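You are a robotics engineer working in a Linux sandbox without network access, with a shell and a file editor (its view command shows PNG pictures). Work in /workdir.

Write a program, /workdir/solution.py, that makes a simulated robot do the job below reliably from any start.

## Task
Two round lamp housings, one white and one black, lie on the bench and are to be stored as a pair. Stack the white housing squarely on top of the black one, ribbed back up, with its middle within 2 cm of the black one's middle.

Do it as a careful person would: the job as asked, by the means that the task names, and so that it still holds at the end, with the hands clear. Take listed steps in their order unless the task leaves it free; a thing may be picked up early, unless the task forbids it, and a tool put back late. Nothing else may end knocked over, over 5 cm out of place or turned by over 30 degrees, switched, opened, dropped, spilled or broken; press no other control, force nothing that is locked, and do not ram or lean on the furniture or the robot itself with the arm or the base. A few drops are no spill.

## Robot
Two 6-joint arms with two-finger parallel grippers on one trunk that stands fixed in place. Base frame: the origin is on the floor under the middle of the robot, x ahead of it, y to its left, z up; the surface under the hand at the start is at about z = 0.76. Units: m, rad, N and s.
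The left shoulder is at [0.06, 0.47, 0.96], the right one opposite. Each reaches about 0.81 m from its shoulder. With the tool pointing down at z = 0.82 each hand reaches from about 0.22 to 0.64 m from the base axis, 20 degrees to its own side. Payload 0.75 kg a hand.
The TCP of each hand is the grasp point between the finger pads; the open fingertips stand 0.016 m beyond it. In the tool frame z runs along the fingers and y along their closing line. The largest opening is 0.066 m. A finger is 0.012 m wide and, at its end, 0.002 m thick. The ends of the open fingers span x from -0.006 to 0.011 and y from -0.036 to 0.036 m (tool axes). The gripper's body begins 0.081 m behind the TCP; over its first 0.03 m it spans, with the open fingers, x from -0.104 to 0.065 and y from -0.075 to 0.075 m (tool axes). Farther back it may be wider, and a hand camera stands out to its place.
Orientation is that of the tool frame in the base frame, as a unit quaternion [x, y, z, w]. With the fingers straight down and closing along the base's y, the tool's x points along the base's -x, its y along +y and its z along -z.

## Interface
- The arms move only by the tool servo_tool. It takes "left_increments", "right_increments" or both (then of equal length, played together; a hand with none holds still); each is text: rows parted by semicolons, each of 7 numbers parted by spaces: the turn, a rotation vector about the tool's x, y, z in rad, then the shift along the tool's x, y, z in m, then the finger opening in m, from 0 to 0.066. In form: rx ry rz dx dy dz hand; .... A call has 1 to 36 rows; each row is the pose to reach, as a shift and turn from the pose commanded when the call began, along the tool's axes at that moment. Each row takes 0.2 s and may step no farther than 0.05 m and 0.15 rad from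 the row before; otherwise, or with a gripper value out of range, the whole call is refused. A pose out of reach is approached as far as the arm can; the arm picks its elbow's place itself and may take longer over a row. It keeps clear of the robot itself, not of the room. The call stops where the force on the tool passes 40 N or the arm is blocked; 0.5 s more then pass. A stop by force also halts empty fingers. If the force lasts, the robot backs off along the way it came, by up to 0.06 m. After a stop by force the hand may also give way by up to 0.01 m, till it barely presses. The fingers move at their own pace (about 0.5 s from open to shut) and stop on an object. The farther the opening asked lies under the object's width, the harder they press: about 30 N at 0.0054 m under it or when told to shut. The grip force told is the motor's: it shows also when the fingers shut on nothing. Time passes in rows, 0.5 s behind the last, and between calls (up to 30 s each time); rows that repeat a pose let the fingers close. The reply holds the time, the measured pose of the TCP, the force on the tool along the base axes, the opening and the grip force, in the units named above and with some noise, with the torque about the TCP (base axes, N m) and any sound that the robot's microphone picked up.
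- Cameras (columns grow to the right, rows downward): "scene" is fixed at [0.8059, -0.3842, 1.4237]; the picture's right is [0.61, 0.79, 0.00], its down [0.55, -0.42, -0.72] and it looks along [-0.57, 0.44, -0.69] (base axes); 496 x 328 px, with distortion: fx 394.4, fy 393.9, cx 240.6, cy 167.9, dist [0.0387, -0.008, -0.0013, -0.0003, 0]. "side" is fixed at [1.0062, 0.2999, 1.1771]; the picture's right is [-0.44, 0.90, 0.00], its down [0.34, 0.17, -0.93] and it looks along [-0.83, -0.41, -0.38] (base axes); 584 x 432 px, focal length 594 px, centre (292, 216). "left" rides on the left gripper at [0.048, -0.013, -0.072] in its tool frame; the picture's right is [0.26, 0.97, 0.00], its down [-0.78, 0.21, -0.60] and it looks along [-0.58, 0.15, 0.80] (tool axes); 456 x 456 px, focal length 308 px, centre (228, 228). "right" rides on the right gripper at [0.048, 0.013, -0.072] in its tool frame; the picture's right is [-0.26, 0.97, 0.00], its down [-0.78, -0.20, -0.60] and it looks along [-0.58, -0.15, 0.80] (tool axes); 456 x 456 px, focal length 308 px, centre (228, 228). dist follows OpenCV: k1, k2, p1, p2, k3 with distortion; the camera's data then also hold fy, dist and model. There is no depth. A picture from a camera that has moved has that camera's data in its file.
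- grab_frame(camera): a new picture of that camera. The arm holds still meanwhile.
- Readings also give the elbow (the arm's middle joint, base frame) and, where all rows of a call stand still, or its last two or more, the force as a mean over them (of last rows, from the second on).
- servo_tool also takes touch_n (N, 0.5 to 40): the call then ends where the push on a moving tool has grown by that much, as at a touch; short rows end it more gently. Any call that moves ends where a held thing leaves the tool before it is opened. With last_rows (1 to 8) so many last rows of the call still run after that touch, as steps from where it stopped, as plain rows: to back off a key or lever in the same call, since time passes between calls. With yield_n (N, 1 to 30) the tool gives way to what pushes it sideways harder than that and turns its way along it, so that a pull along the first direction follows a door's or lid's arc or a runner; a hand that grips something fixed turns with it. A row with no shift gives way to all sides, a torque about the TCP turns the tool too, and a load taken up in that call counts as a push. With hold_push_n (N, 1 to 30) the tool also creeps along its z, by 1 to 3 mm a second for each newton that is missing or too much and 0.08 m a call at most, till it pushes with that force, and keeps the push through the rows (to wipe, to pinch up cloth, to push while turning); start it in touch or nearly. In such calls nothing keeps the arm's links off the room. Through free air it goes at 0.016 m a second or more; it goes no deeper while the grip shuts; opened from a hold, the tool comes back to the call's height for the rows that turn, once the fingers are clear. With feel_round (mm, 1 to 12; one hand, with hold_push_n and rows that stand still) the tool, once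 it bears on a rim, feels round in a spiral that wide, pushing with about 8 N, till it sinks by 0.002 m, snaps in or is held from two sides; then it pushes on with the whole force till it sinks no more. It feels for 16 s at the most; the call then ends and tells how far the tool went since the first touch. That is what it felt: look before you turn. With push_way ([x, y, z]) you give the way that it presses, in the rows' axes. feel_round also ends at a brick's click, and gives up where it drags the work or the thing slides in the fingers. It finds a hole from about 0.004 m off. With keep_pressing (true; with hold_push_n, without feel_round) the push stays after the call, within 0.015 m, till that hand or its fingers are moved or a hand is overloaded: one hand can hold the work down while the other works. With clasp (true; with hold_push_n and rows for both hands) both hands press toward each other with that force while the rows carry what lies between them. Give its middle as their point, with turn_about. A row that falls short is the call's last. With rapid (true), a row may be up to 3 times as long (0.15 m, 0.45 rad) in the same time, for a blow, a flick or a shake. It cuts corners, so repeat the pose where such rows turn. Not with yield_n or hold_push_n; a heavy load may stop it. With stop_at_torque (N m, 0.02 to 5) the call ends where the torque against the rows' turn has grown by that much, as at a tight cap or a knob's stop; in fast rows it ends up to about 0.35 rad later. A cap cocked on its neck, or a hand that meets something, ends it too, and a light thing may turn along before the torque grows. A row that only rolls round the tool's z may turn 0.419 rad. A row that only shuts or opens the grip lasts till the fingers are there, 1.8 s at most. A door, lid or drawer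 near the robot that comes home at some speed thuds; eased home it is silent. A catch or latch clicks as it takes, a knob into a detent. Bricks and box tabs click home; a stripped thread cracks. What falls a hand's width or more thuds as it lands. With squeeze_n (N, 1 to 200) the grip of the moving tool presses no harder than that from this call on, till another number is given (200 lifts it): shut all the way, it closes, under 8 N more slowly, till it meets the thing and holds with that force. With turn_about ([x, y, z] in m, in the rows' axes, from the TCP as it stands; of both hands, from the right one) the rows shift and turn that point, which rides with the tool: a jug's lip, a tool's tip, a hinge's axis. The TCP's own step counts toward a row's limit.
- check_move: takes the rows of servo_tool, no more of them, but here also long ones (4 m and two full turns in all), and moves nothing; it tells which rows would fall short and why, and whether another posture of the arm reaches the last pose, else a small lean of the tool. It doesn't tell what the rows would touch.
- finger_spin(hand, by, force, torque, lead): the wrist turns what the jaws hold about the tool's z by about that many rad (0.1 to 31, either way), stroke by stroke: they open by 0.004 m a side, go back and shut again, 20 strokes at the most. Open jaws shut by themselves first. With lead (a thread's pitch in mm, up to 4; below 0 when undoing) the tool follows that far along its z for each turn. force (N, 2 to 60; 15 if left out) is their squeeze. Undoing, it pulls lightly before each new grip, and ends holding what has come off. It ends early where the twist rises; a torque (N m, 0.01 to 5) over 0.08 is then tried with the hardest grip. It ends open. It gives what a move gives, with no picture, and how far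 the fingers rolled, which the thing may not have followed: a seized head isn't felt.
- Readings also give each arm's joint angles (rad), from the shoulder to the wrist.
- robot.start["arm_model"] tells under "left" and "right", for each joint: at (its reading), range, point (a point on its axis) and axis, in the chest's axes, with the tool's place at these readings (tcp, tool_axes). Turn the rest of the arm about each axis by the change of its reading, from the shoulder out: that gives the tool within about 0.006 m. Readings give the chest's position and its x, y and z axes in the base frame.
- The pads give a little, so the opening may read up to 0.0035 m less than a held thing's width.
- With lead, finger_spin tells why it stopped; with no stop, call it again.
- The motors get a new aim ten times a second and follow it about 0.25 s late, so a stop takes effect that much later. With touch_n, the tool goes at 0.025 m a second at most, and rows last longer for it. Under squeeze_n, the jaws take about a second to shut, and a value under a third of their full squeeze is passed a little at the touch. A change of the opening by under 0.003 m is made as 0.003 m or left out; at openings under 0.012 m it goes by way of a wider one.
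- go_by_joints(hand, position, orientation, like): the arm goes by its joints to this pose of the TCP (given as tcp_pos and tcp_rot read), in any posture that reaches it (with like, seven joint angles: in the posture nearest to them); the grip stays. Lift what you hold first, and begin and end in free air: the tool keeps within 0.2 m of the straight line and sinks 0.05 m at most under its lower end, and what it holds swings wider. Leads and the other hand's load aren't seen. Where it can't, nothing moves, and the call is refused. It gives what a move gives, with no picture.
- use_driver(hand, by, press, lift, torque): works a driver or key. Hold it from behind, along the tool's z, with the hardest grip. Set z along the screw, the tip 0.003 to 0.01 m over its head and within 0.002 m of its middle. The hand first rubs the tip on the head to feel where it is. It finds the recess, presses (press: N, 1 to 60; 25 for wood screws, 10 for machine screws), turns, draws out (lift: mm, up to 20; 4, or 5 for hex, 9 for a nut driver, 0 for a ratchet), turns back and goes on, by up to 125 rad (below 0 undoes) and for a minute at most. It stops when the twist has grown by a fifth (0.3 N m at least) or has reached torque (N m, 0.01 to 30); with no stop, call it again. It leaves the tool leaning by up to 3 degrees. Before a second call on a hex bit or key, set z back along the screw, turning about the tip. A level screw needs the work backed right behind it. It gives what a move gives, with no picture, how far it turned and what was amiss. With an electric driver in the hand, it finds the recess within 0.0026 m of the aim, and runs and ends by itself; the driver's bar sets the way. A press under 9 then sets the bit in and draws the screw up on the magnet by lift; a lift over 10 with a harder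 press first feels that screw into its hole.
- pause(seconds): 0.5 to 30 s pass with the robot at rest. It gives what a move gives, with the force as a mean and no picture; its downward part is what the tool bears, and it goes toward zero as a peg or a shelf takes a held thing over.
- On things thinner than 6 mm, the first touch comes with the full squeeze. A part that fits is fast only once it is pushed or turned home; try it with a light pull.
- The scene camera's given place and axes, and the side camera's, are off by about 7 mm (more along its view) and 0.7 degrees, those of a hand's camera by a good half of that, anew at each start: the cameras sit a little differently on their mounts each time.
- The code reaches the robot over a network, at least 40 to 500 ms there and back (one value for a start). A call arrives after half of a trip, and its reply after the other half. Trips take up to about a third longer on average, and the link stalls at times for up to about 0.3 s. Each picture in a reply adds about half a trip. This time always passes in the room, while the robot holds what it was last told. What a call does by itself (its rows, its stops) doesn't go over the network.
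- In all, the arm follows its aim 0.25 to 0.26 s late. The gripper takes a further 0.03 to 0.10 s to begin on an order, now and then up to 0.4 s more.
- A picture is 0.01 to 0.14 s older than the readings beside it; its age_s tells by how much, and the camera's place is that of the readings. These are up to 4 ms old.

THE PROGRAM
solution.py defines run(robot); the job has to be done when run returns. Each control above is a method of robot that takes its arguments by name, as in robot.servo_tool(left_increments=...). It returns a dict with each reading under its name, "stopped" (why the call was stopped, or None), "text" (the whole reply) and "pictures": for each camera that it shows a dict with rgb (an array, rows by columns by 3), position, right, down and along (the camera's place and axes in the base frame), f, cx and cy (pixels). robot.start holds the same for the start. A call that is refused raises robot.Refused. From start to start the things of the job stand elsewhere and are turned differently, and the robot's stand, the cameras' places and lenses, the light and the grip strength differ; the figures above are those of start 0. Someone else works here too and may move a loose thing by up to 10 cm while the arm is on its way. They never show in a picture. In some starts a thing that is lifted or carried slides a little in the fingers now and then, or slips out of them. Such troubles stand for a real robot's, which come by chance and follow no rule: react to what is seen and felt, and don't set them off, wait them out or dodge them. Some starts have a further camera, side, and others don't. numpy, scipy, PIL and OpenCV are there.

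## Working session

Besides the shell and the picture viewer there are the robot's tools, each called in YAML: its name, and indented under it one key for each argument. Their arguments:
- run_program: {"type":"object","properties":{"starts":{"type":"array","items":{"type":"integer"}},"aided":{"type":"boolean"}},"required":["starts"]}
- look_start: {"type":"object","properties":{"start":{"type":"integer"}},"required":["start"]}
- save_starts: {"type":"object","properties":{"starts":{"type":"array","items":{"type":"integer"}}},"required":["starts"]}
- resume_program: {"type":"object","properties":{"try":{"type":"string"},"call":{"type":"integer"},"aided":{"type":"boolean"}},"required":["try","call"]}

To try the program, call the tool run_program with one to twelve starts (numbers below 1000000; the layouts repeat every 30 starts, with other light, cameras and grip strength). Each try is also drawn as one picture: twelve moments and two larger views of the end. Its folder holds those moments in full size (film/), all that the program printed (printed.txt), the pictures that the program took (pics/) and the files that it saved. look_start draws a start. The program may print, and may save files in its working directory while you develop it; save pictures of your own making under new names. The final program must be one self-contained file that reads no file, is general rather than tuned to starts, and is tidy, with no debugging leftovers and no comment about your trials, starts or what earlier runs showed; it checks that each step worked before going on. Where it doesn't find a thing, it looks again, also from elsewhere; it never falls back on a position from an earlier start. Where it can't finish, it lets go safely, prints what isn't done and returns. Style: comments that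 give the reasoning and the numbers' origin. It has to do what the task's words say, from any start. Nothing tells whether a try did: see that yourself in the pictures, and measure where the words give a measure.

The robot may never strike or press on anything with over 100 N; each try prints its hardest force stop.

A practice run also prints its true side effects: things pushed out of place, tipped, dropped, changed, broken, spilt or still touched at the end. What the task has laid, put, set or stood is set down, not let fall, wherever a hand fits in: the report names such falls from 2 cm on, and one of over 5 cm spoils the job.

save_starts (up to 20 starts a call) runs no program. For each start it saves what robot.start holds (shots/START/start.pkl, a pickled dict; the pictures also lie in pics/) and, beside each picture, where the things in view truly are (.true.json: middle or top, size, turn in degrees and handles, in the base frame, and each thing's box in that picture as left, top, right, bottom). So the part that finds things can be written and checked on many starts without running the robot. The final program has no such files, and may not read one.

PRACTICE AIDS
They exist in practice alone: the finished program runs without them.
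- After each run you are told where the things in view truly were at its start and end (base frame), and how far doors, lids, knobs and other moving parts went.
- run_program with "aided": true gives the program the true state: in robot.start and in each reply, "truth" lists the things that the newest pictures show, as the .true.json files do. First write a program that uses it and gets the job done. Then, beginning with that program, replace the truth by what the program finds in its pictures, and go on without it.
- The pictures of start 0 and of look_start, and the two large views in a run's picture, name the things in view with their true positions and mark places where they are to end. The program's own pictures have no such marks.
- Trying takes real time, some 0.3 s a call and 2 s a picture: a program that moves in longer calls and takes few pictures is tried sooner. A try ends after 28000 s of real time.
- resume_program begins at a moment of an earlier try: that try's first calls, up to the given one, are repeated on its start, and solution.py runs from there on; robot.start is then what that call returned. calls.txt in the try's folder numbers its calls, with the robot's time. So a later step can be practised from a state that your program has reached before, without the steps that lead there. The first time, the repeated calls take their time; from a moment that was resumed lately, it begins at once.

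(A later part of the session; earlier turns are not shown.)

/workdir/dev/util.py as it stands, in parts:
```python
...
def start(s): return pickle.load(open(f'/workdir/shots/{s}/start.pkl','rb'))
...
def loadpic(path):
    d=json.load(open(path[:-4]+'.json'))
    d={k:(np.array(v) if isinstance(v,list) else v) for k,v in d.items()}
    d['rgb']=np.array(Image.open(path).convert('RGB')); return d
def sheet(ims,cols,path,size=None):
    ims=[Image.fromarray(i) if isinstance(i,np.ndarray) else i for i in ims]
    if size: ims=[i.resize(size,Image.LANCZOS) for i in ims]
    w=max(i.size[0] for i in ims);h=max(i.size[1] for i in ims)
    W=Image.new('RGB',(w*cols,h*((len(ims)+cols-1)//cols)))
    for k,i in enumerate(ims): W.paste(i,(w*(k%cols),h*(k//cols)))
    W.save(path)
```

```bash
cd /workdir; cat dev/util.py dev/lib2.py dev/e4.py; cat runs/006_start0/printed.txt | head -120
```

```text
import pickle, json, glob, numpy as np, cv2
from PIL import Image
from scipy.spatial.transform import Rotation as Rot
np.set_printoptions(precision=4, suppress=True, linewidth=200)
def start(s): return pickle.load(open(f'/workdir/shots/{s}/start.pkl','rb'))
def truth(s):
    w=b=None
    for f in glob.glob(f'/workdir/shots/{s}/pics/*.true.json'):
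        for t in json.load(open(f))['things']:
            if t['name']=='downlight housing':
                if t['centre'][1]>0.05: w=t
                else: b=t
    return w,b
def loadpic(path):
    d=json.load(open(path[:-4]+'.json'))
    d={k:(np.array(v) if isinstance(v,list) else v) for k,v in d.items()}
    d['rgb']=np.array(Image.open(path).convert('RGB')); return d
def sheet(ims,cols,path,size=None):
    ims=[Image.fromarray(i) if isinstance(i,np.ndarray) else i for i in ims]
    if size: ims=[i.resize(size,Image.LANCZOS) for i in ims]
    w=max(i.size[0] for i in ims);h=max(i.size[1] for i in ims)
    W=Image.new('RGB',(w*cols,h*((len(ims)+cols-1)//cols)))
    for k,i in enumerate(ims): W.paste(i,(w*(k%cols),h*(k//cols)))
    W.save(path)
def wrap(a): return (a+np.pi)%(2*np.pi)-np.pi
TIP=np.array([0.004,0,0.016])
def rel(pose,ang,r,z,tilt):
    L=lean(pose[3:5]); R=L@tool_axes(ang+np.pi,tilt)
    return pose[:3]+L@np.array([r*np.cos(ang),r*np.sin(ang),z])-R@TIP, R
def tip_in(b,h,pose,ang):
    p,R=b.pose(h); L=lean(pose[3:5])@Rot.from_rotvec(ang*UP).as_matrix()
    z=L.T@R[:,2]
    return (L.T@(p+R@TIP-pose[:3])*1000).round(1), round(np.degrees(np.arctan2(-z[0],-z[2])),1)
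def setup(b):
    b.cal={}
    for h in ('left','right'):
        b.cal[h]=calibrate(b.st['pictures'][h],*b.pose(h),b.st[h+'_width']); print(h,b.cal[h][0],b.cal[h][2])
def view(b,h):
    v=View(b.look(h)['pictures'][h])
    if h in b.cal: v.pos=v.pos+v.R.T@b.cal[h][0]; v.clear=b.cal[h][1]
    return v
def see(b,h,guess,ang=0,kind='white',tag=''):
    v=view(b,h)
    p,sc=search(v,kind,guess[0]+np.arange(-0.06,0.06,0.005),guess[1]+np.arange(-0.06,0.06,0.005),guess[2])
    o=fit(v,p); yaw,ys=clip_yaw(v,o['pose'])
    yaw=ang+wrap(2*(yaw-ang))/2
    print(tag,'see',h,o['pose'][:3],np.degrees(o['pose'][3:]).round(1),'sc %.2f seen %.2f'%(sc,o['seen']),o['hole'] is not None,'yaw %.1f %.2f'%(np.degrees(yaw),ys))
    return o['pose'],yaw
def goto(b,h,g,tol=0.0015,tries=5,**kw):
    for k in range(tries):
        b.move({h:g},hold=1,**kw)
        e=g[0]-b.pose(h)[0]
        if np.linalg.norm(e)<tol: break
    print('   goto',k+1,(e*1000).round(1))
def white(r):
    w=[t for t in r['truth'] if t['name']!='spring clip' and abs(t['centre'][1]-BLACK[1])+abs(t['centre'][2]-0.78)>0.012]
    return w[0] if w else None
def tw(b,tag):
    w=white(b.st); h='left'
    p,R=b.pose(h)
    print(tag,'t',b.st['time'],w and (w['centre'],'yaw',w['yaw'],'tilt',w['tilt'],w['foot_top_z']),'| tcp',p,'tilt %.1f'%np.degrees(np.arccos(-R[2,2])),'w',b.st[h+'_width'],'g',b.st[h+'_grasp_force'],'F',b.st[h+'_ft_force'],b.st['stopped'] or '')
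SH={'left':np.array([0.06,0.47,0.96]),'right':np.array([0.06,-0.47,0.96])}
L1,L2,L3=0.3058,0.30,0.2
def posture(h,p,z):
    w=p-L3*z-SH[h]; d=np.linalg.norm(w,axis=-1); r=np.hypot(w[...,0],w[...,1])
    a=np.arctan2(w[...,2],r)-np.arccos(np.clip((d*d+L2*L2-L1*L1)/(2*d*L2),-1,1))
    f=np.stack([np.cos(a)*w[...,0]/r,np.cos(a)*w[...,1]/r,np.sin(a)],-1)
    return d,np.degrees(np.arccos(np.sum(f*z,-1)))
def marg(h,cs,ang,tilt):
    R=tool_axes(ang+np.pi,tilt); p=cs+np.array([0.08*np.cos(ang),0.08*np.sin(ang),0.014])-R@TIP
    d,b=posture(h,p,R[:,2])
    return np.minimum(np.minimum((0.6-d.max(-1))/0.04,(b.min(-1)-10)/20),1)-0.01*abs(np.degrees(tilt)-25)
def plan(Wo,B):
    phi=np.radians(np.arange(40,150,5)); W=B+0.225*np.c_[np.cos(phi),np.sin(phi),0*phi]
    W=W[W[:,0]>=min(B[0],Wo[0])-0.001]
    cs=np.stack([W,W+[0,0,0.055],(W+B)/2+[0,0,0.055],W*0+B+[0,0,0.055]],1); best=None
    TL,TR=np.radians([20,25,30,35,40,45]),np.radians([20,25,30])
    for u in np.radians(np.arange(60,145,5)):
        ml=np.array([marg('left',cs,u,t) for t in TL]); mr=np.array([marg('right',cs,u+np.pi,t) for t in TR])
        m=np.minimum(ml.max(0),mr.max(0))+0.2*(ml.max(0)+mr.max(0)); i=np.argmax(m)
        if best is None or m[i]>best[0]: best=(m[i],W[i],u,{'left':TL[ml[:,i].argmax()],'right':TR[mr[:,i].argmax()]})
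    return best
def gotos(b,g,tol=0.0015,tries=4,**kw):
    for k in range(tries):
        b.move(g,hold=1,**kw)
        e={h:g[h][0]-b.pose(h)[0] for h in g}
        if b.st['stopped']: print('STOP',b.st['stopped'])
        if max(np.linalg.norm(x) for x in e.values())<tol: break
    print('   goto',k+1,{h:(x*1000).round(1) for h,x in e.items()})
def tw2(b,tag):
    print(tag,'t',b.st['time'],[(t['centre'],t['yaw'],t['tilt'],t['foot_top_z']) if 'yaw' in t else t['now'] for t in b.st['truth']])
    for h in ('left','right'): print('     ',h,b.pose(h)[0],b.st[h+'_width'],b.st[h+'_grasp_force'],b.st[h+'_ft_force'],b.st[h+'_joint angles'])
def run(robot):
    global BLACK
    b=Bot(robot); setup(b)
    T=sorted([t for t in robot.start['truth'] if t['name']!='spring clip'],key=lambda t:t['centre'][1]); BLACK=T[0]['centre']; w=T[1]
    B=np.r_[BLACK[:2],0.76]
    pose=np.r_[w['centre'][:2],0.76,0,0]; ang=np.radians(w['yaw'])
    m,W,u,tilts=plan(pose[:3],B); print('plan',m,W,np.degrees(u),tilts)
    tilt=max(np.radians([15,20,25,30,35]),key=lambda t:min(marg('left',pose[None,:3],ang,t),marg('left',W[None],u,t))); print(np.degrees(tilt))
    U={'left':u,'right':u+np.pi}
    b.move({'left':rel(pose,ang,0.10,0.10,tilt),'right':rel(np.r_[B,0,0],U['right'],0.10,0.13,tilts['right'])},hold=2)
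    Br,_=see(b,'right',B,kind='black')
    pose,ang=see(b,'left',pose,ang)
    goto(b,'left',rel(pose,ang,0.088,0.055,tilt),tol=0.004)
    pose,ang=see(b,'left',pose,ang)
    goto(b,'left',rel(pose,ang,0.080,0.014,tilt),step=0.01)
    b.shift({'left':[0,0,0]},grip={'left':0.0},hold=3); tw2(b,'shut')
    pitch=np.radians(3)
    goto(b,'left',rel(pose,ang,0.080,0.029,tilt+pitch),step=0.005,tol=0.004,tries=2); tw2(b,'lift')
    dest=np.r_[W[:2],pose[2:]]
    goto(b,'left',rel(dest,u,0.080,0.029,tilt+pitch),step=0.015,turn=0.06,tol=0.005,tries=2); tw2(b,'moved')
    goto(b,'left',rel(dest,u,0.080,0.012,tilt),step=0.005,tol=0.004,tries=2); tw2(b,'down')
    b.shift({'left':[0,0,0]},grip={'left':0.066},hold=3); tw2(b,'open')
    b.move({'left':rel(dest,u,0.10,0.08,tilt)},step=0.015); tw2(b,'away')
    b.move({h:rel(dest,U[h],0.10,0.10,tilts[h]) for h in U},hold=2)
    P={h:see(b,h,dest,U[h]) for h in U}
    gotos(b,{h:rel(*P[h],0.085,0.06,tilts[h]) for h in U},tol=0.004)
    P={h:see(b,h,*P[h]) for h in U}
    b.look('scene');b.look('side')
    gotos(b,{h:rel(*P[h],0.080,0.014,tilts[h]) for h in U},step=0.01); tw2(b,'in')
    b.shift({h:[0,0,0] for h in U},grip={h:0.0 for h in U},hold=3); tw2(b,'shut')
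    G={h:b.pose(h) for h in U}
    b.look('left');b.look('right');b.look('scene');b.look('side')
    off=lambda d:{h:(G[h][0]+d,G[h][1]) for h in U}
    gotos(b,off(0.055*UP),step=0.008,tol=0.004,tries=2); tw2(b,'lift')
    d=np.r_[(Br[:3]-P['right'][0][:3])[:2],0]
    gotos(b,off(0.055*UP+d/2),step=0.012,tol=0.004,tries=1); tw2(b,'half')
    b.look('left');b.look('right');b.look('scene')
    gotos(b,off(0.055*UP+d),step=0.012,tol=0.004,tries=2); tw2(b,'over')
    b.look('left');b.look('right');b.look('scene');b.look('side'); tw2(b,'over')
    for z in (0.044,0.038,0.032):
        gotos(b,off(z*UP+d),step=0.005,tol=0.003,tries=1); tw2(b,'down')
    b.look('left');b.look('right')
    b.shift({h:[0,0,0] for h in U},grip={h:0.066 for h in U},hold=3); tw2(b,'open')
    b.look('left');b.look('right')
    b.shift({h:-0.09*b.pose(h)[1][:,2] for h in U},step=0.015); tw2(b,'away')
    b.look('left');b.look('right');b.look('scene');b.look('side')
left [-0.0005 -0.001  -0.0041] 0.9487179487179487
right [-0.0023 -0.0031 -0.0018] 0.8589743589743589
plan 1.4 [0.457  0.0424 0.76  ] 100.0 {'left': np.float64(0.4363323129985824), 'right': np.float64(0.4363323129985824)}
14.999999999999998
 see right [ 0.377  -0.1702  0.7587] [-0.6  2.2] sc 0.79 seen 0.72 True yaw -74.0 0.18
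 see left [0.4712 0.1243 0.763 ] [-1.6  0.4] sc 0.78 seen 0.69 True yaw 144.0 0.38
   goto 1 [0.3 0.  0.8]
 see left [0.4715 0.1251 0.7629] [-1.4 -0.3] sc 0.72 seen 0.51 True yaw 143.0 0.43
   goto 3 [0.2 0.1 1. ]
shut t 11.6 [([0.469, 0.122, 0.781], 140.0, 0, [0.76, 0.802]), ([0.38, -0.169, 0.78], 100.0, 0, [0.76, 0.8]), -0.0, -0.0, -0.0, -0.0]
      left [0.4076 0.1734 0.7913] 0.0126 29.5 [-4.0, 4.3, 2.4] [0.705, 0.483, 0.0, 1.887, 0.003, 0.489, 0.059]
      right [ 0.3973 -0.269   0.9093] 0.0659 0.0 [-7.6, -1.6, 1.3] [0.319, 0.18, 0.0, 1.932, 0.522, 1.016, -1.705]
   goto 2 [-0.6  0.8 -0.6]
lift t 14.6 [([0.468, 0.122, 0.801], 140.0, 3, [0.777, 0.826]), ([0.38, -0.169, 0.78], 100.0, 0, [0.76, 0.8]), -0.0, -0.0, -0.0, -0.0]
      left [0.407  0.1742 0.8074] 0.0126 29.8 [11.4, -9.6, -10.3] [0.709, 0.428, 0.0, 1.93, -0.017, 0.449, 0.075]
      right [ 0.3975 -0.2691  0.9092] 0.0659 0.1 [-5.4, -0.9, 1.1] [0.319, 0.182, 0.0, 1.932, 0.522, 1.016, -1.705]
   goto 2 [ 0.   0.  -0.5]
moved t 19.1 [([0.452, 0.043, 0.801], 97.0, 3, [0.776, 0.826]), ([0.38, -0.169, 0.78], 100.0, 0, [0.76, 0.8]), -0.0, -0.0, -0.0, -0.0]
      left [0.4426 0.1234 0.8069] 0.0126 29.9 [-13.2, 9.2, 1.6] [0.648, 0.614, 0.0, 1.58, 0.349, 0.723, -0.986]
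      right [ 0.3977 -0.2691  0.9091] 0.0659 0.0 [-5.4, -0.7, 1.8] [0.319, 0.182, 0.0, 1.932, 0.522, 1.018, -1.705]
   goto 1 [-3.4 -1.  -1.6]
down t 20.7 [([0.455, 0.044, 0.781], 96.0, 0, [0.761, 0.802]), ([0.38, -0.169, 0.78], 100.0, 0, [0.76, 0.8]), 0.1, -0.0, -0.0, -0.0]
      left [0.4463 0.1232 0.791 ] 0.0126 29.3 [-12.4, 11.0, 2.2] [0.66, 0.668, 0.0, 1.529, 0.281, 0.749, -0.92]
      right [ 0.3977 -0.2691  0.909 ] 0.0659 0.1 [-6.0, -1.7, 1.8] [0.319, 0.182, 0.0, 1.932, 0.522, 1.018, -1.705]
open t 22.5 [([0.456, 0.044, 0.781], 96.0, 1, [0.76, 0.802]), ([0.38, -0.169, 0.78], 100.0, 0, [0.76, 0.8]), -0.0, -0.0, -0.0, -0.0]
      left [0.4459 0.1223 0.791 ] 0.0657 0.0 [-9.2, 6.9, 2.3] [0.66, 0.668, 0.0, 1.527, 0.281, 0.749, -0.923]
      right [ 0.3978 -0.2691  0.9089] 0.0659 0.1 [-3.3, -0.4, 0.7] [0.319, 0.183, 0.0, 1.93, 0.522, 1.018, -1.705]
away t 24.1 [([0.456, 0.044, 0.781], 96.0, 1, [0.76, 0.802]), ([0.38, -0.169, 0.78], 100.0, 0, [0.76, 0.8]), -0.0, -0.0, -0.0, -0.0]
      left [0.4373 0.1417 0.8412] 0.0657 0.1 [14.0, -11.0, -5.7] [0.639, 0.536, 0.0, 1.573, 0.26, 0.86, -0.918]
      right [ 0.3978 -0.2691  0.9088] 0.0659 0.1 [-4.3, -0.8, 2.9] [0.319, 0.183, 0.0, 1.93, 0.522, 1.018, -1.705]
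 see left [0.4594 0.0433 0.7646] [-2.2  1.7] sc 0.79 seen 0.79 True yaw 99.0 0.45
 see right [0.456  0.0427 0.7596] [0.5 2.5] sc 0.79 seen 0.66 True yaw 273.0 0.51
   goto 2 {'left': array([-0.4,  1.2, -0.2]), 'right': array([-0.6, -1.1,  0.2])}
 see left [0.4595 0.0435 0.7652] [-2.6  1.8] sc 0.65 seen 0.50 False yaw 99.0 0.50
 see right [0.4562 0.0426 0.7596] [0.8 2.5] sc 0.75 seen 0.58 True yaw 274.0 0.49
   goto 4 {'left': array([-0.1,  0.2,  0.6]), 'right': array([ 0.3, -0.5,  1.8])}
in t 34.7 [([0.456, 0.044, 0.781], 96.0, 1, [0.76, 0.802]), ([0.38, -0.169, 0.78], 100.0, 0, [0.76, 0.8]), -0.0, -0.0, -0.0, -0.0]
      left [0.4475 0.1267 0.7913] 0.0657 0.1 [1.8, -1.2, 2.1] [0.586, 0.644, 0.0, 1.635, 0.634, 0.651, -1.288]
      right [ 0.463  -0.0403  0.7865] 0.0659 0.1 [-3.1, -1.5, 1.3] [0.688, 0.897, 0.0, 1.138, 0.497, 0.929, -1.21]
shut t 36.5 [([0.454, 0.043, 0.781], 96.0, 1, [0.76, 0.803]), ([0.38, -0.169, 0.78], 100.0, 0, [0.76, 0.8]), -0.0, 0.3, -0.0, -0.0]
      left [0.4469 0.1269 0.7908] 0.0126 30.2 [5.6, -2.0, 4.4] [0.586, 0.644, 0.0, 1.637, 0.635, 0.651, -1.288]
      right [ 0.463  -0.0411  0.7877] 0.0127 29.3 [-13.8, -11.2, 0.2] [0.686, 0.897, 0.0, 1.134, 0.497, 0.937, -1.21]
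   goto 2 {'left': array([ 0.2,  0.1, -0.9]), 'right': array([ 0.3, -0.4, -0.8])}
lift t 40.9 [([0.454, 0.043, 0.837], 96.0, 0, [0.816, 0.858]), ([0.38, -0.169, 0.78], 100.0, 0, [0.76, 0.8]), 0.1, 0.1, -0.0, -0.0]
      left [0.4467 0.1268 0.8467] 0.0126 30.3 [-1.1, -2.4, -8.9] [0.585, 0.536, 0.0, 1.611, 0.553, 0.77, -1.183]
      right [ 0.4627 -0.0407  0.8435] 0.0127 30.1 [8.9, 10.5, -8.2] [0.686, 0.806, 0.0, 1.114, 0.464, 1.033, -1.143]
   goto 1 {'left': array([ -4.5,  -1. , -17.4]), 'right': array([-5.5, -0.1, -6.5])}
half t 43.8 [([0.421, -0.062, 0.847], 96.0, 4, [0.82, 0.874]), ([0.38, -0.169, 0.78], 100.0, 0, [0.76, 0.8]), 3.6, 0.0, -0.0, -0.0]
      left [0.4118 0.0215 0.8632] 0.0126 30.5 [-13.1, 13.2, 0.7] [0.808, 0.614, 0.0, 1.41, 0.419, 0.754, -0.857]
      right [ 0.4289 -0.1474  0.8492] 0.0126 30.1 [15.6, 12.6, -6.1] [0.55, 0.504, 0.0, 1.655, 0.569, 0.867, -1.44]
   goto 1 {'left': array([-1.9, -0.2, -1.3]), 'right': array([-0.9,  1.6, -1. ])}
over t 47.0 [([0.378, -0.171, 0.836], 95.0, 1, [0.815, 0.857]), ([0.38, -0.169, 0.78], 100.0, 0, [0.76, 0.8]), -0.0, 5.4, -0.0, -0.0]
      left [ 0.3696 -0.0857  0.8471] 0.0126 30.0 [-14.9, 21.2, 1.3] [0.995, 0.86, 0.0, 1.0, 0.283, 0.873, -0.555]
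      right [ 0.3847 -0.2555  0.8437] 0.0127 30.1 [16.0, 6.1, -9.5] [0.356, 0.298, 0.0, 2.033, 0.639, 0.826, -1.717]
over t 47.0 [([0.378, -0.171, 0.836], 95.0, 1, [0.815, 0.857]), ([0.38, -0.169, 0.78], 100.0, 0, [0.76, 0.8]), -0.0, 5.4, -0.0, -0.0]
      left [ 0.3696 -0.0857  0.8471] 0.0126 30.0 [-14.9, 21.2, 1.3] [0.995, 0.86, 0.0, 1.0, 0.283, 0.873, -0.555]
      right [ 0.3847 -0.2555  0.8437] 0.0127 30.1 [16.0, 6.1, -9.5] [0.356, 0.298, 0.0, 2.033, 0.639, 0.826, -1.717]
   goto 1 {'left': array([-2.7, -1.1,  0.4]), 'right': array([ -4.8,   1.3, -11.6])}
down t 49.0 [([0.38, -0.171, 0.829], 97.0, 5, [0.8, 0.857]), ([0.38, -0.169, 0.78], 100.0, 0, [0.76, 0.8]), -0.0, 10.0, -0.0, -0.0]
      left [ 0.3704 -0.0848  0.8344] 0.0126 29.7 [-11.9, 17.5, 2.8] [0.993, 0.883, 0.0, 1.0, 0.288, 0.862, -0.546]
      right [ 0.3886 -0.2552  0.8433] 0.0127 30.1 [4.2, -1.3, 3.8] [0.356, 0.298, 0.0, 2.037, 0.651, 0.801, -1.733]
   goto 1 {'left': array([-2.4,  0.7, -1.8]), 'right': array([-3.2,  2.5, -2.4])}
down t 50.6 [([0.379, -0.171, 0.82], 96.0, 0, [0.799, 0.84]), ([0.38, -0.169, 0.78], 100.0, 0, [0.76, 0.8]), 4.7, 2.3, -0.0, -0.0]
      left [ 0.3701 -0.0866  0.8306] 0.0126 29.6 [3.5, -4.4, 6.1] [0.993, 0.887, 0.0, 1.011, 0.3, 0.838, -0.562]
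      right [ 0.387  -0.2564  0.8281] 0.0126 30.3 [-1.8, -8.4, 6.2] [0.356, 0.333, 0.0, 2.044, 0.661, 0.775, -1.754]
   goto 1 {'left': array([-2.6,  1.5, -6.7]), 'right': array([-2.7,  1. , -6.4])}
down t 51.8 [([0.379, -0.171, 0.819], 96.0, 0, [0.799, 0.839]), ([0.38, -0.169, 0.78], 100.0, 0, [0.76, 0.8]), -0.0, -0.0, -0.0, -0.0]
      left [ 0.3703 -0.0874  0.8295] 0.0126 30.0 [9.8, -11.1, 11.4] [0.993, 0.885, 0.0, 1.019, 0.304, 0.822, -0.567]
      right [ 0.3865 -0.2549  0.8261] 0.0126 29.6 [-1.1, -10.8, 18.5] [0.36, 0.339, 0.0, 2.044, 0.668, 0.771, -1.761]
open t 53.9 [([0.378, -0.169, 0.819], 96.0, 0, [0.799, 0.84]), ([0.38, -0.169, 0.78], 100.0, 0, [0.76, 0.8]), -0.0, -0.0, -0.0, -0.0]
      left [ 0.3664 -0.0872  0.8238] 0.0659 0.1 [2.2, -3.1, 4.5] [1.0, 0.888, 0.0, 1.03, 0.305, 0.815, -0.562]
      right [ 0.3812 -0.249   0.8217] 0.0657 0.7 [0.5, -1.2, 6.8] [0.377, 0.353, 0.0, 2.046, 0.682, 0.77, -1.772]
away t 56.2 [([0.378, -0.168, 0.819], 96.0, 0, [0.799, 0.839]), ([0.38, -0.169, 0.78], 100.0, 0, [0.76, 0.8]), -0.0, -0.0, -0.0, -0.0]
      left [ 0.3611 -0.0458  0.8803] 0.0659 0.0 [13.1, -19.4, -4.3] [0.965, 0.688, 0.0, 1.203, 0.307, 0.883, -0.581]
      right [ 0.3821 -0.289   0.8865] 0.0657 0.0 [0.3, 1.4, -9.6] [0.269, 0.195, 0.0, 2.009, 0.552, 1.011, -1.684]
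```

View /workdir/runs/006_start0/film.png

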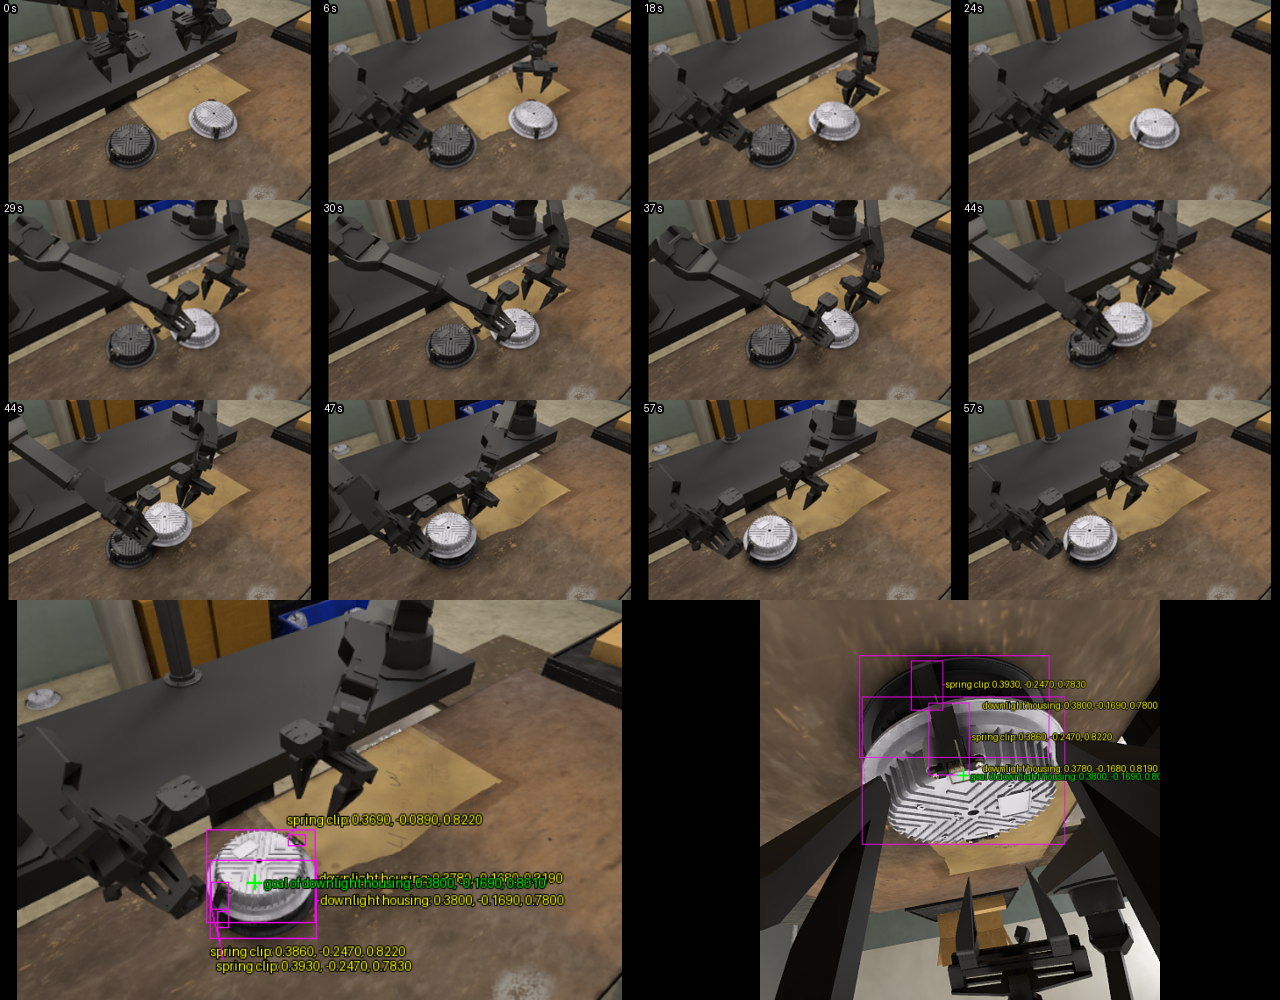

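```bash
cd /workdir; ls runs/006_start0/ runs/006_start0/pics | head -100; cat runs/006_start0/calls.txt | cut -c1-150 | head -80; cat shots/0/pics/000_scene.true.json | head -120
```

```text
runs/006_start0/:
calls.txt
film
film.png
pics
printed.txt
solution.py

runs/006_start0/pics:
000_left.json
000_left.png
000_right.json
000_right.png
000_scene.json
000_scene.png
000_side.json
000_side.png
002_right.json
002_right.png
003_left.json
003_left.png
006_left.json
006_left.png
022_left.json
022_left.png
023_right.json
023_right.png
027_left.json
027_left.png
028_right.json
028_right.png
029_scene.json
029_scene.png
030_side.json
030_side.png
037_left.json
037_left.png
038_right.json
038_right.png
039_scene.json
039_scene.png
040_side.json
040_side.png
045_left.json
045_left.png
046_right.json
046_right.png
047_scene.json
047_scene.png
049_left.json
049_left.png
050_right.json
050_right.png
051_scene.json
051_scene.png
052_side.json
052_side.png
056_left.json
056_left.png
057_right.json
057_right.png
060_left.json
060_left.png
061_right.json
061_right.png
063_left.json
063_left.png
064_right.json
064_right.png
065_scene.json
065_scene.png
066_side.json
066_side.png
1 4.2 s servo_tool
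2 4.3 s grab_frame
3 4.5 s grab_frame
4 5.8 s servo_tool
5 5.9 s grab_frame
6 7.8 s servo_tool
7 8.8 s servo_tool
8 9.8 s servo_tool
9 11.6 s servo_tool
10 13.2 s servo_tool
11 14.6 s servo_tool
12 18.0 s servo_tool
13 19.1 s servo_tool
14 20.7 s servo_tool
15 22.5 s servo_tool
16 24.1 s servo_tool
17 26.7 s servo_tool
18 26.8 s grab_frame
19 26.9 s grab_frame
20 28.2 s servo_tool
21 29.3 s servo_tool
22 29.4 s grab_frame
23 29.5 s grab_frame
24 29.7 s grab_frame
25 29.9 s grab_frame
26 31.7 s servo_tool
27 32.7 s servo_tool
28 33.7 s servo_tool
29 34.7 s servo_tool
30 36.5 s servo_tool
31 36.6 s grab_frame
32 36.8 s grab_frame
33 36.9 s grab_frame
34 37.1 s grab_frame
35 39.3 s servo_tool
36 40.9 s servo_tool
37 43.8 s servo_tool
38 43.8 s grab_frame
39 44.0 s grab_frame
40 44.1 s grab_frame
41 47.0 s servo_tool
42 47.1 s grab_frame
43 47.2 s grab_frame
44 47.4 s grab_frame
45 47.5 s grab_frame
46 49.0 s servo_tool
47 50.6 s servo_tool
48 51.8 s servo_tool
49 51.9 s grab_frame
50 52.0 s grab_frame
51 53.9 s servo_tool
52 54.0 s grab_frame
53 54.1 s grab_frame
54 56.2 s servo_tool
55 56.3 s grab_frame
56 56.4 s grab_frame
57 56.6 s grab_frame
58 56.7 s grab_frame
{"time_s": 0.0, "things": [{"name": "downlight housing", "centre": [0.468, 0.122, 0.781], "size": [0.172, 0.172, 0.04], "yaw": 140.0, "tilt": 1, "foot_top_z": [0.76, 0.803], "box": [295, 162, 375, 229]}, {"name": "downlight housing", "centre": [0.38, -0.169, 0.78], "size": [0.172, 0.172, 0.04], "yaw": 100.0, "tilt": 0, "foot_top_z": [0.76, 0.8], "box": [158, 201, 245, 277]}, {"name": "spring clip", "centre": [0.408, 0.173, 0.785], "handles": [[0.404, 0.176, 0.778]], "moves": "turns", "axis": [0.64, 0.77, -0.01], "pivot": [0.417, 0.165, 0.798], "now": -0.0, "shut_open": [0.0, 145.0]}, {"name": "spring clip", "centre":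 [0.367, -0.091, 0.783], "handles": [[0.366, -0.087, 0.777]], "moves": "turns", "axis": [0.99, 0.17, 0.0], "pivot": [0.369, -0.103, 0.797], "now": -0.0, "shut_open": [0.0, 145.0], "box": [221, 205, 235, 213]}, {"name": "spring clip", "centre": [0.393, -0.247, 0.783], "handles": [[0.394, -0.251, 0.777]], "moves": "turns", "axis": [-0.99, -0.17, 0.0], "pivot": [0.391, -0.236, 0.797], "now": -0.0, "shut_open": [0.0, 145.0], "box": [164, 246, 177, 268]}, {"name": "spring clip", "centre": [0.529, 0.071, 0.783], "handles": [[0.532, 0.068, 0.777]], "moves": "turns", "axis": [-0.64, -0.77, 0.01], "pivot": [0.52, 0.078, 0.797], "now": -0.0, "shut_open": [0.0, 145.0], "box": [337, 209, 345, 229]}]}
```

```bash
cd /workdir/dev; python3 -c "
from util import *
n=['037_left','045_left','049_left','063_left','038_right','046_right','050_right','064_right']
sheet([loadpic('/workdir/runs/006_start0/pics/%s.png'%k)['rgb'] for k in n],4,'tmp.png')
"; cat ../runs/006_start0/pics/049_left.json; python3 -c "
from util import *
s=start(0); print(s.keys()); print(s['arm_model']['left']); print(s['text'][:300])"
```

```text
{"position": [0.3476, -0.0121, 0.8896], "right": [0.917, 0.3703, -0.148], "down": [0.2933, -0.3749, 0.8795], "along": [0.2703, -0.8498, -0.4525], "f": 308.0, "cx": 228.0, "cy": 228.0, "age_s": 0.041}dict_keys(['stopped', 'text', 'time', 'left_tcp_pos', 'left_tcp_rot', 'left_ft_force', 'left_ft_torque', 'left_width', 'left_grasp_force', 'left_joint angles', 'left_elbow', 'right_tcp_pos', 'right_tcp_rot', 'right_ft_force', 'right_ft_torque', 'right_width', 'right_grasp_force', 'right_joint angles', 'right_elbow', 'chest position', 'chest axes', 'pictures', 'arm_model'])
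{'at': [0.89378, 0.23771, 0.0, 1.44845, 0.00087, 1.46817, 0.89186], 'range': [[-3.05433, 3.05433], [-1.81514, 1.22173], [0.0, 0.0], [0.03491, 3.10669], [-3.05433, 3.05433], [-1.8326, 2.19911], [-3.05433, 3.05433]], 'point': [[0.06, 0.47, -0.048], [0.06, 0.47, 0.0], [0.06, 0.47, 0.0], [0.1405, 0.3698, 0.2775], [0.265, 0.215, 0.2545], [0.3272, 0.1375, 0.243], [0.3263, 0.1385, 0.1383]], 'axis': [[0.0, 0.0, -1.0], [0.7795, 0.6264, 0.0], [0.0, 0.0, 0.0], [0.7795, 0.6264, 0.0], [-0.6223, 0.7743, 0.1151], [0.7794, 0.6265, -0.0009], [0.0087, -0.0093, 0.9999]], 'slides': [False, False, False, False, False, False, False], 'tcp': [0.3255, 0.1394, 0.0433], 'tool_axes': [[-1.0, 0.001, 0.0079], [0.0011, 1.0, 0.0093], [-0.0079, 0.0093, -0.9999]]}
time: 0.0
left_tcp_pos: [0.3256, 0.1393, 1.0031]
left_tcp_rot: [0.001, 1.0, 0.004, -0.004]
left_ft_force: [0.2, 0.9, 0.8]
left_ft_torque: [0.01, -0.04, 0.03]
left_width: 0.0659
left_grasp_force: 0.0
left_joint angles: [0.894, 0.237, 0.0, 1.449, 0.002, 1.468, 0.892]
left_elbow: [0.1409, 0.3699, 1.238
```

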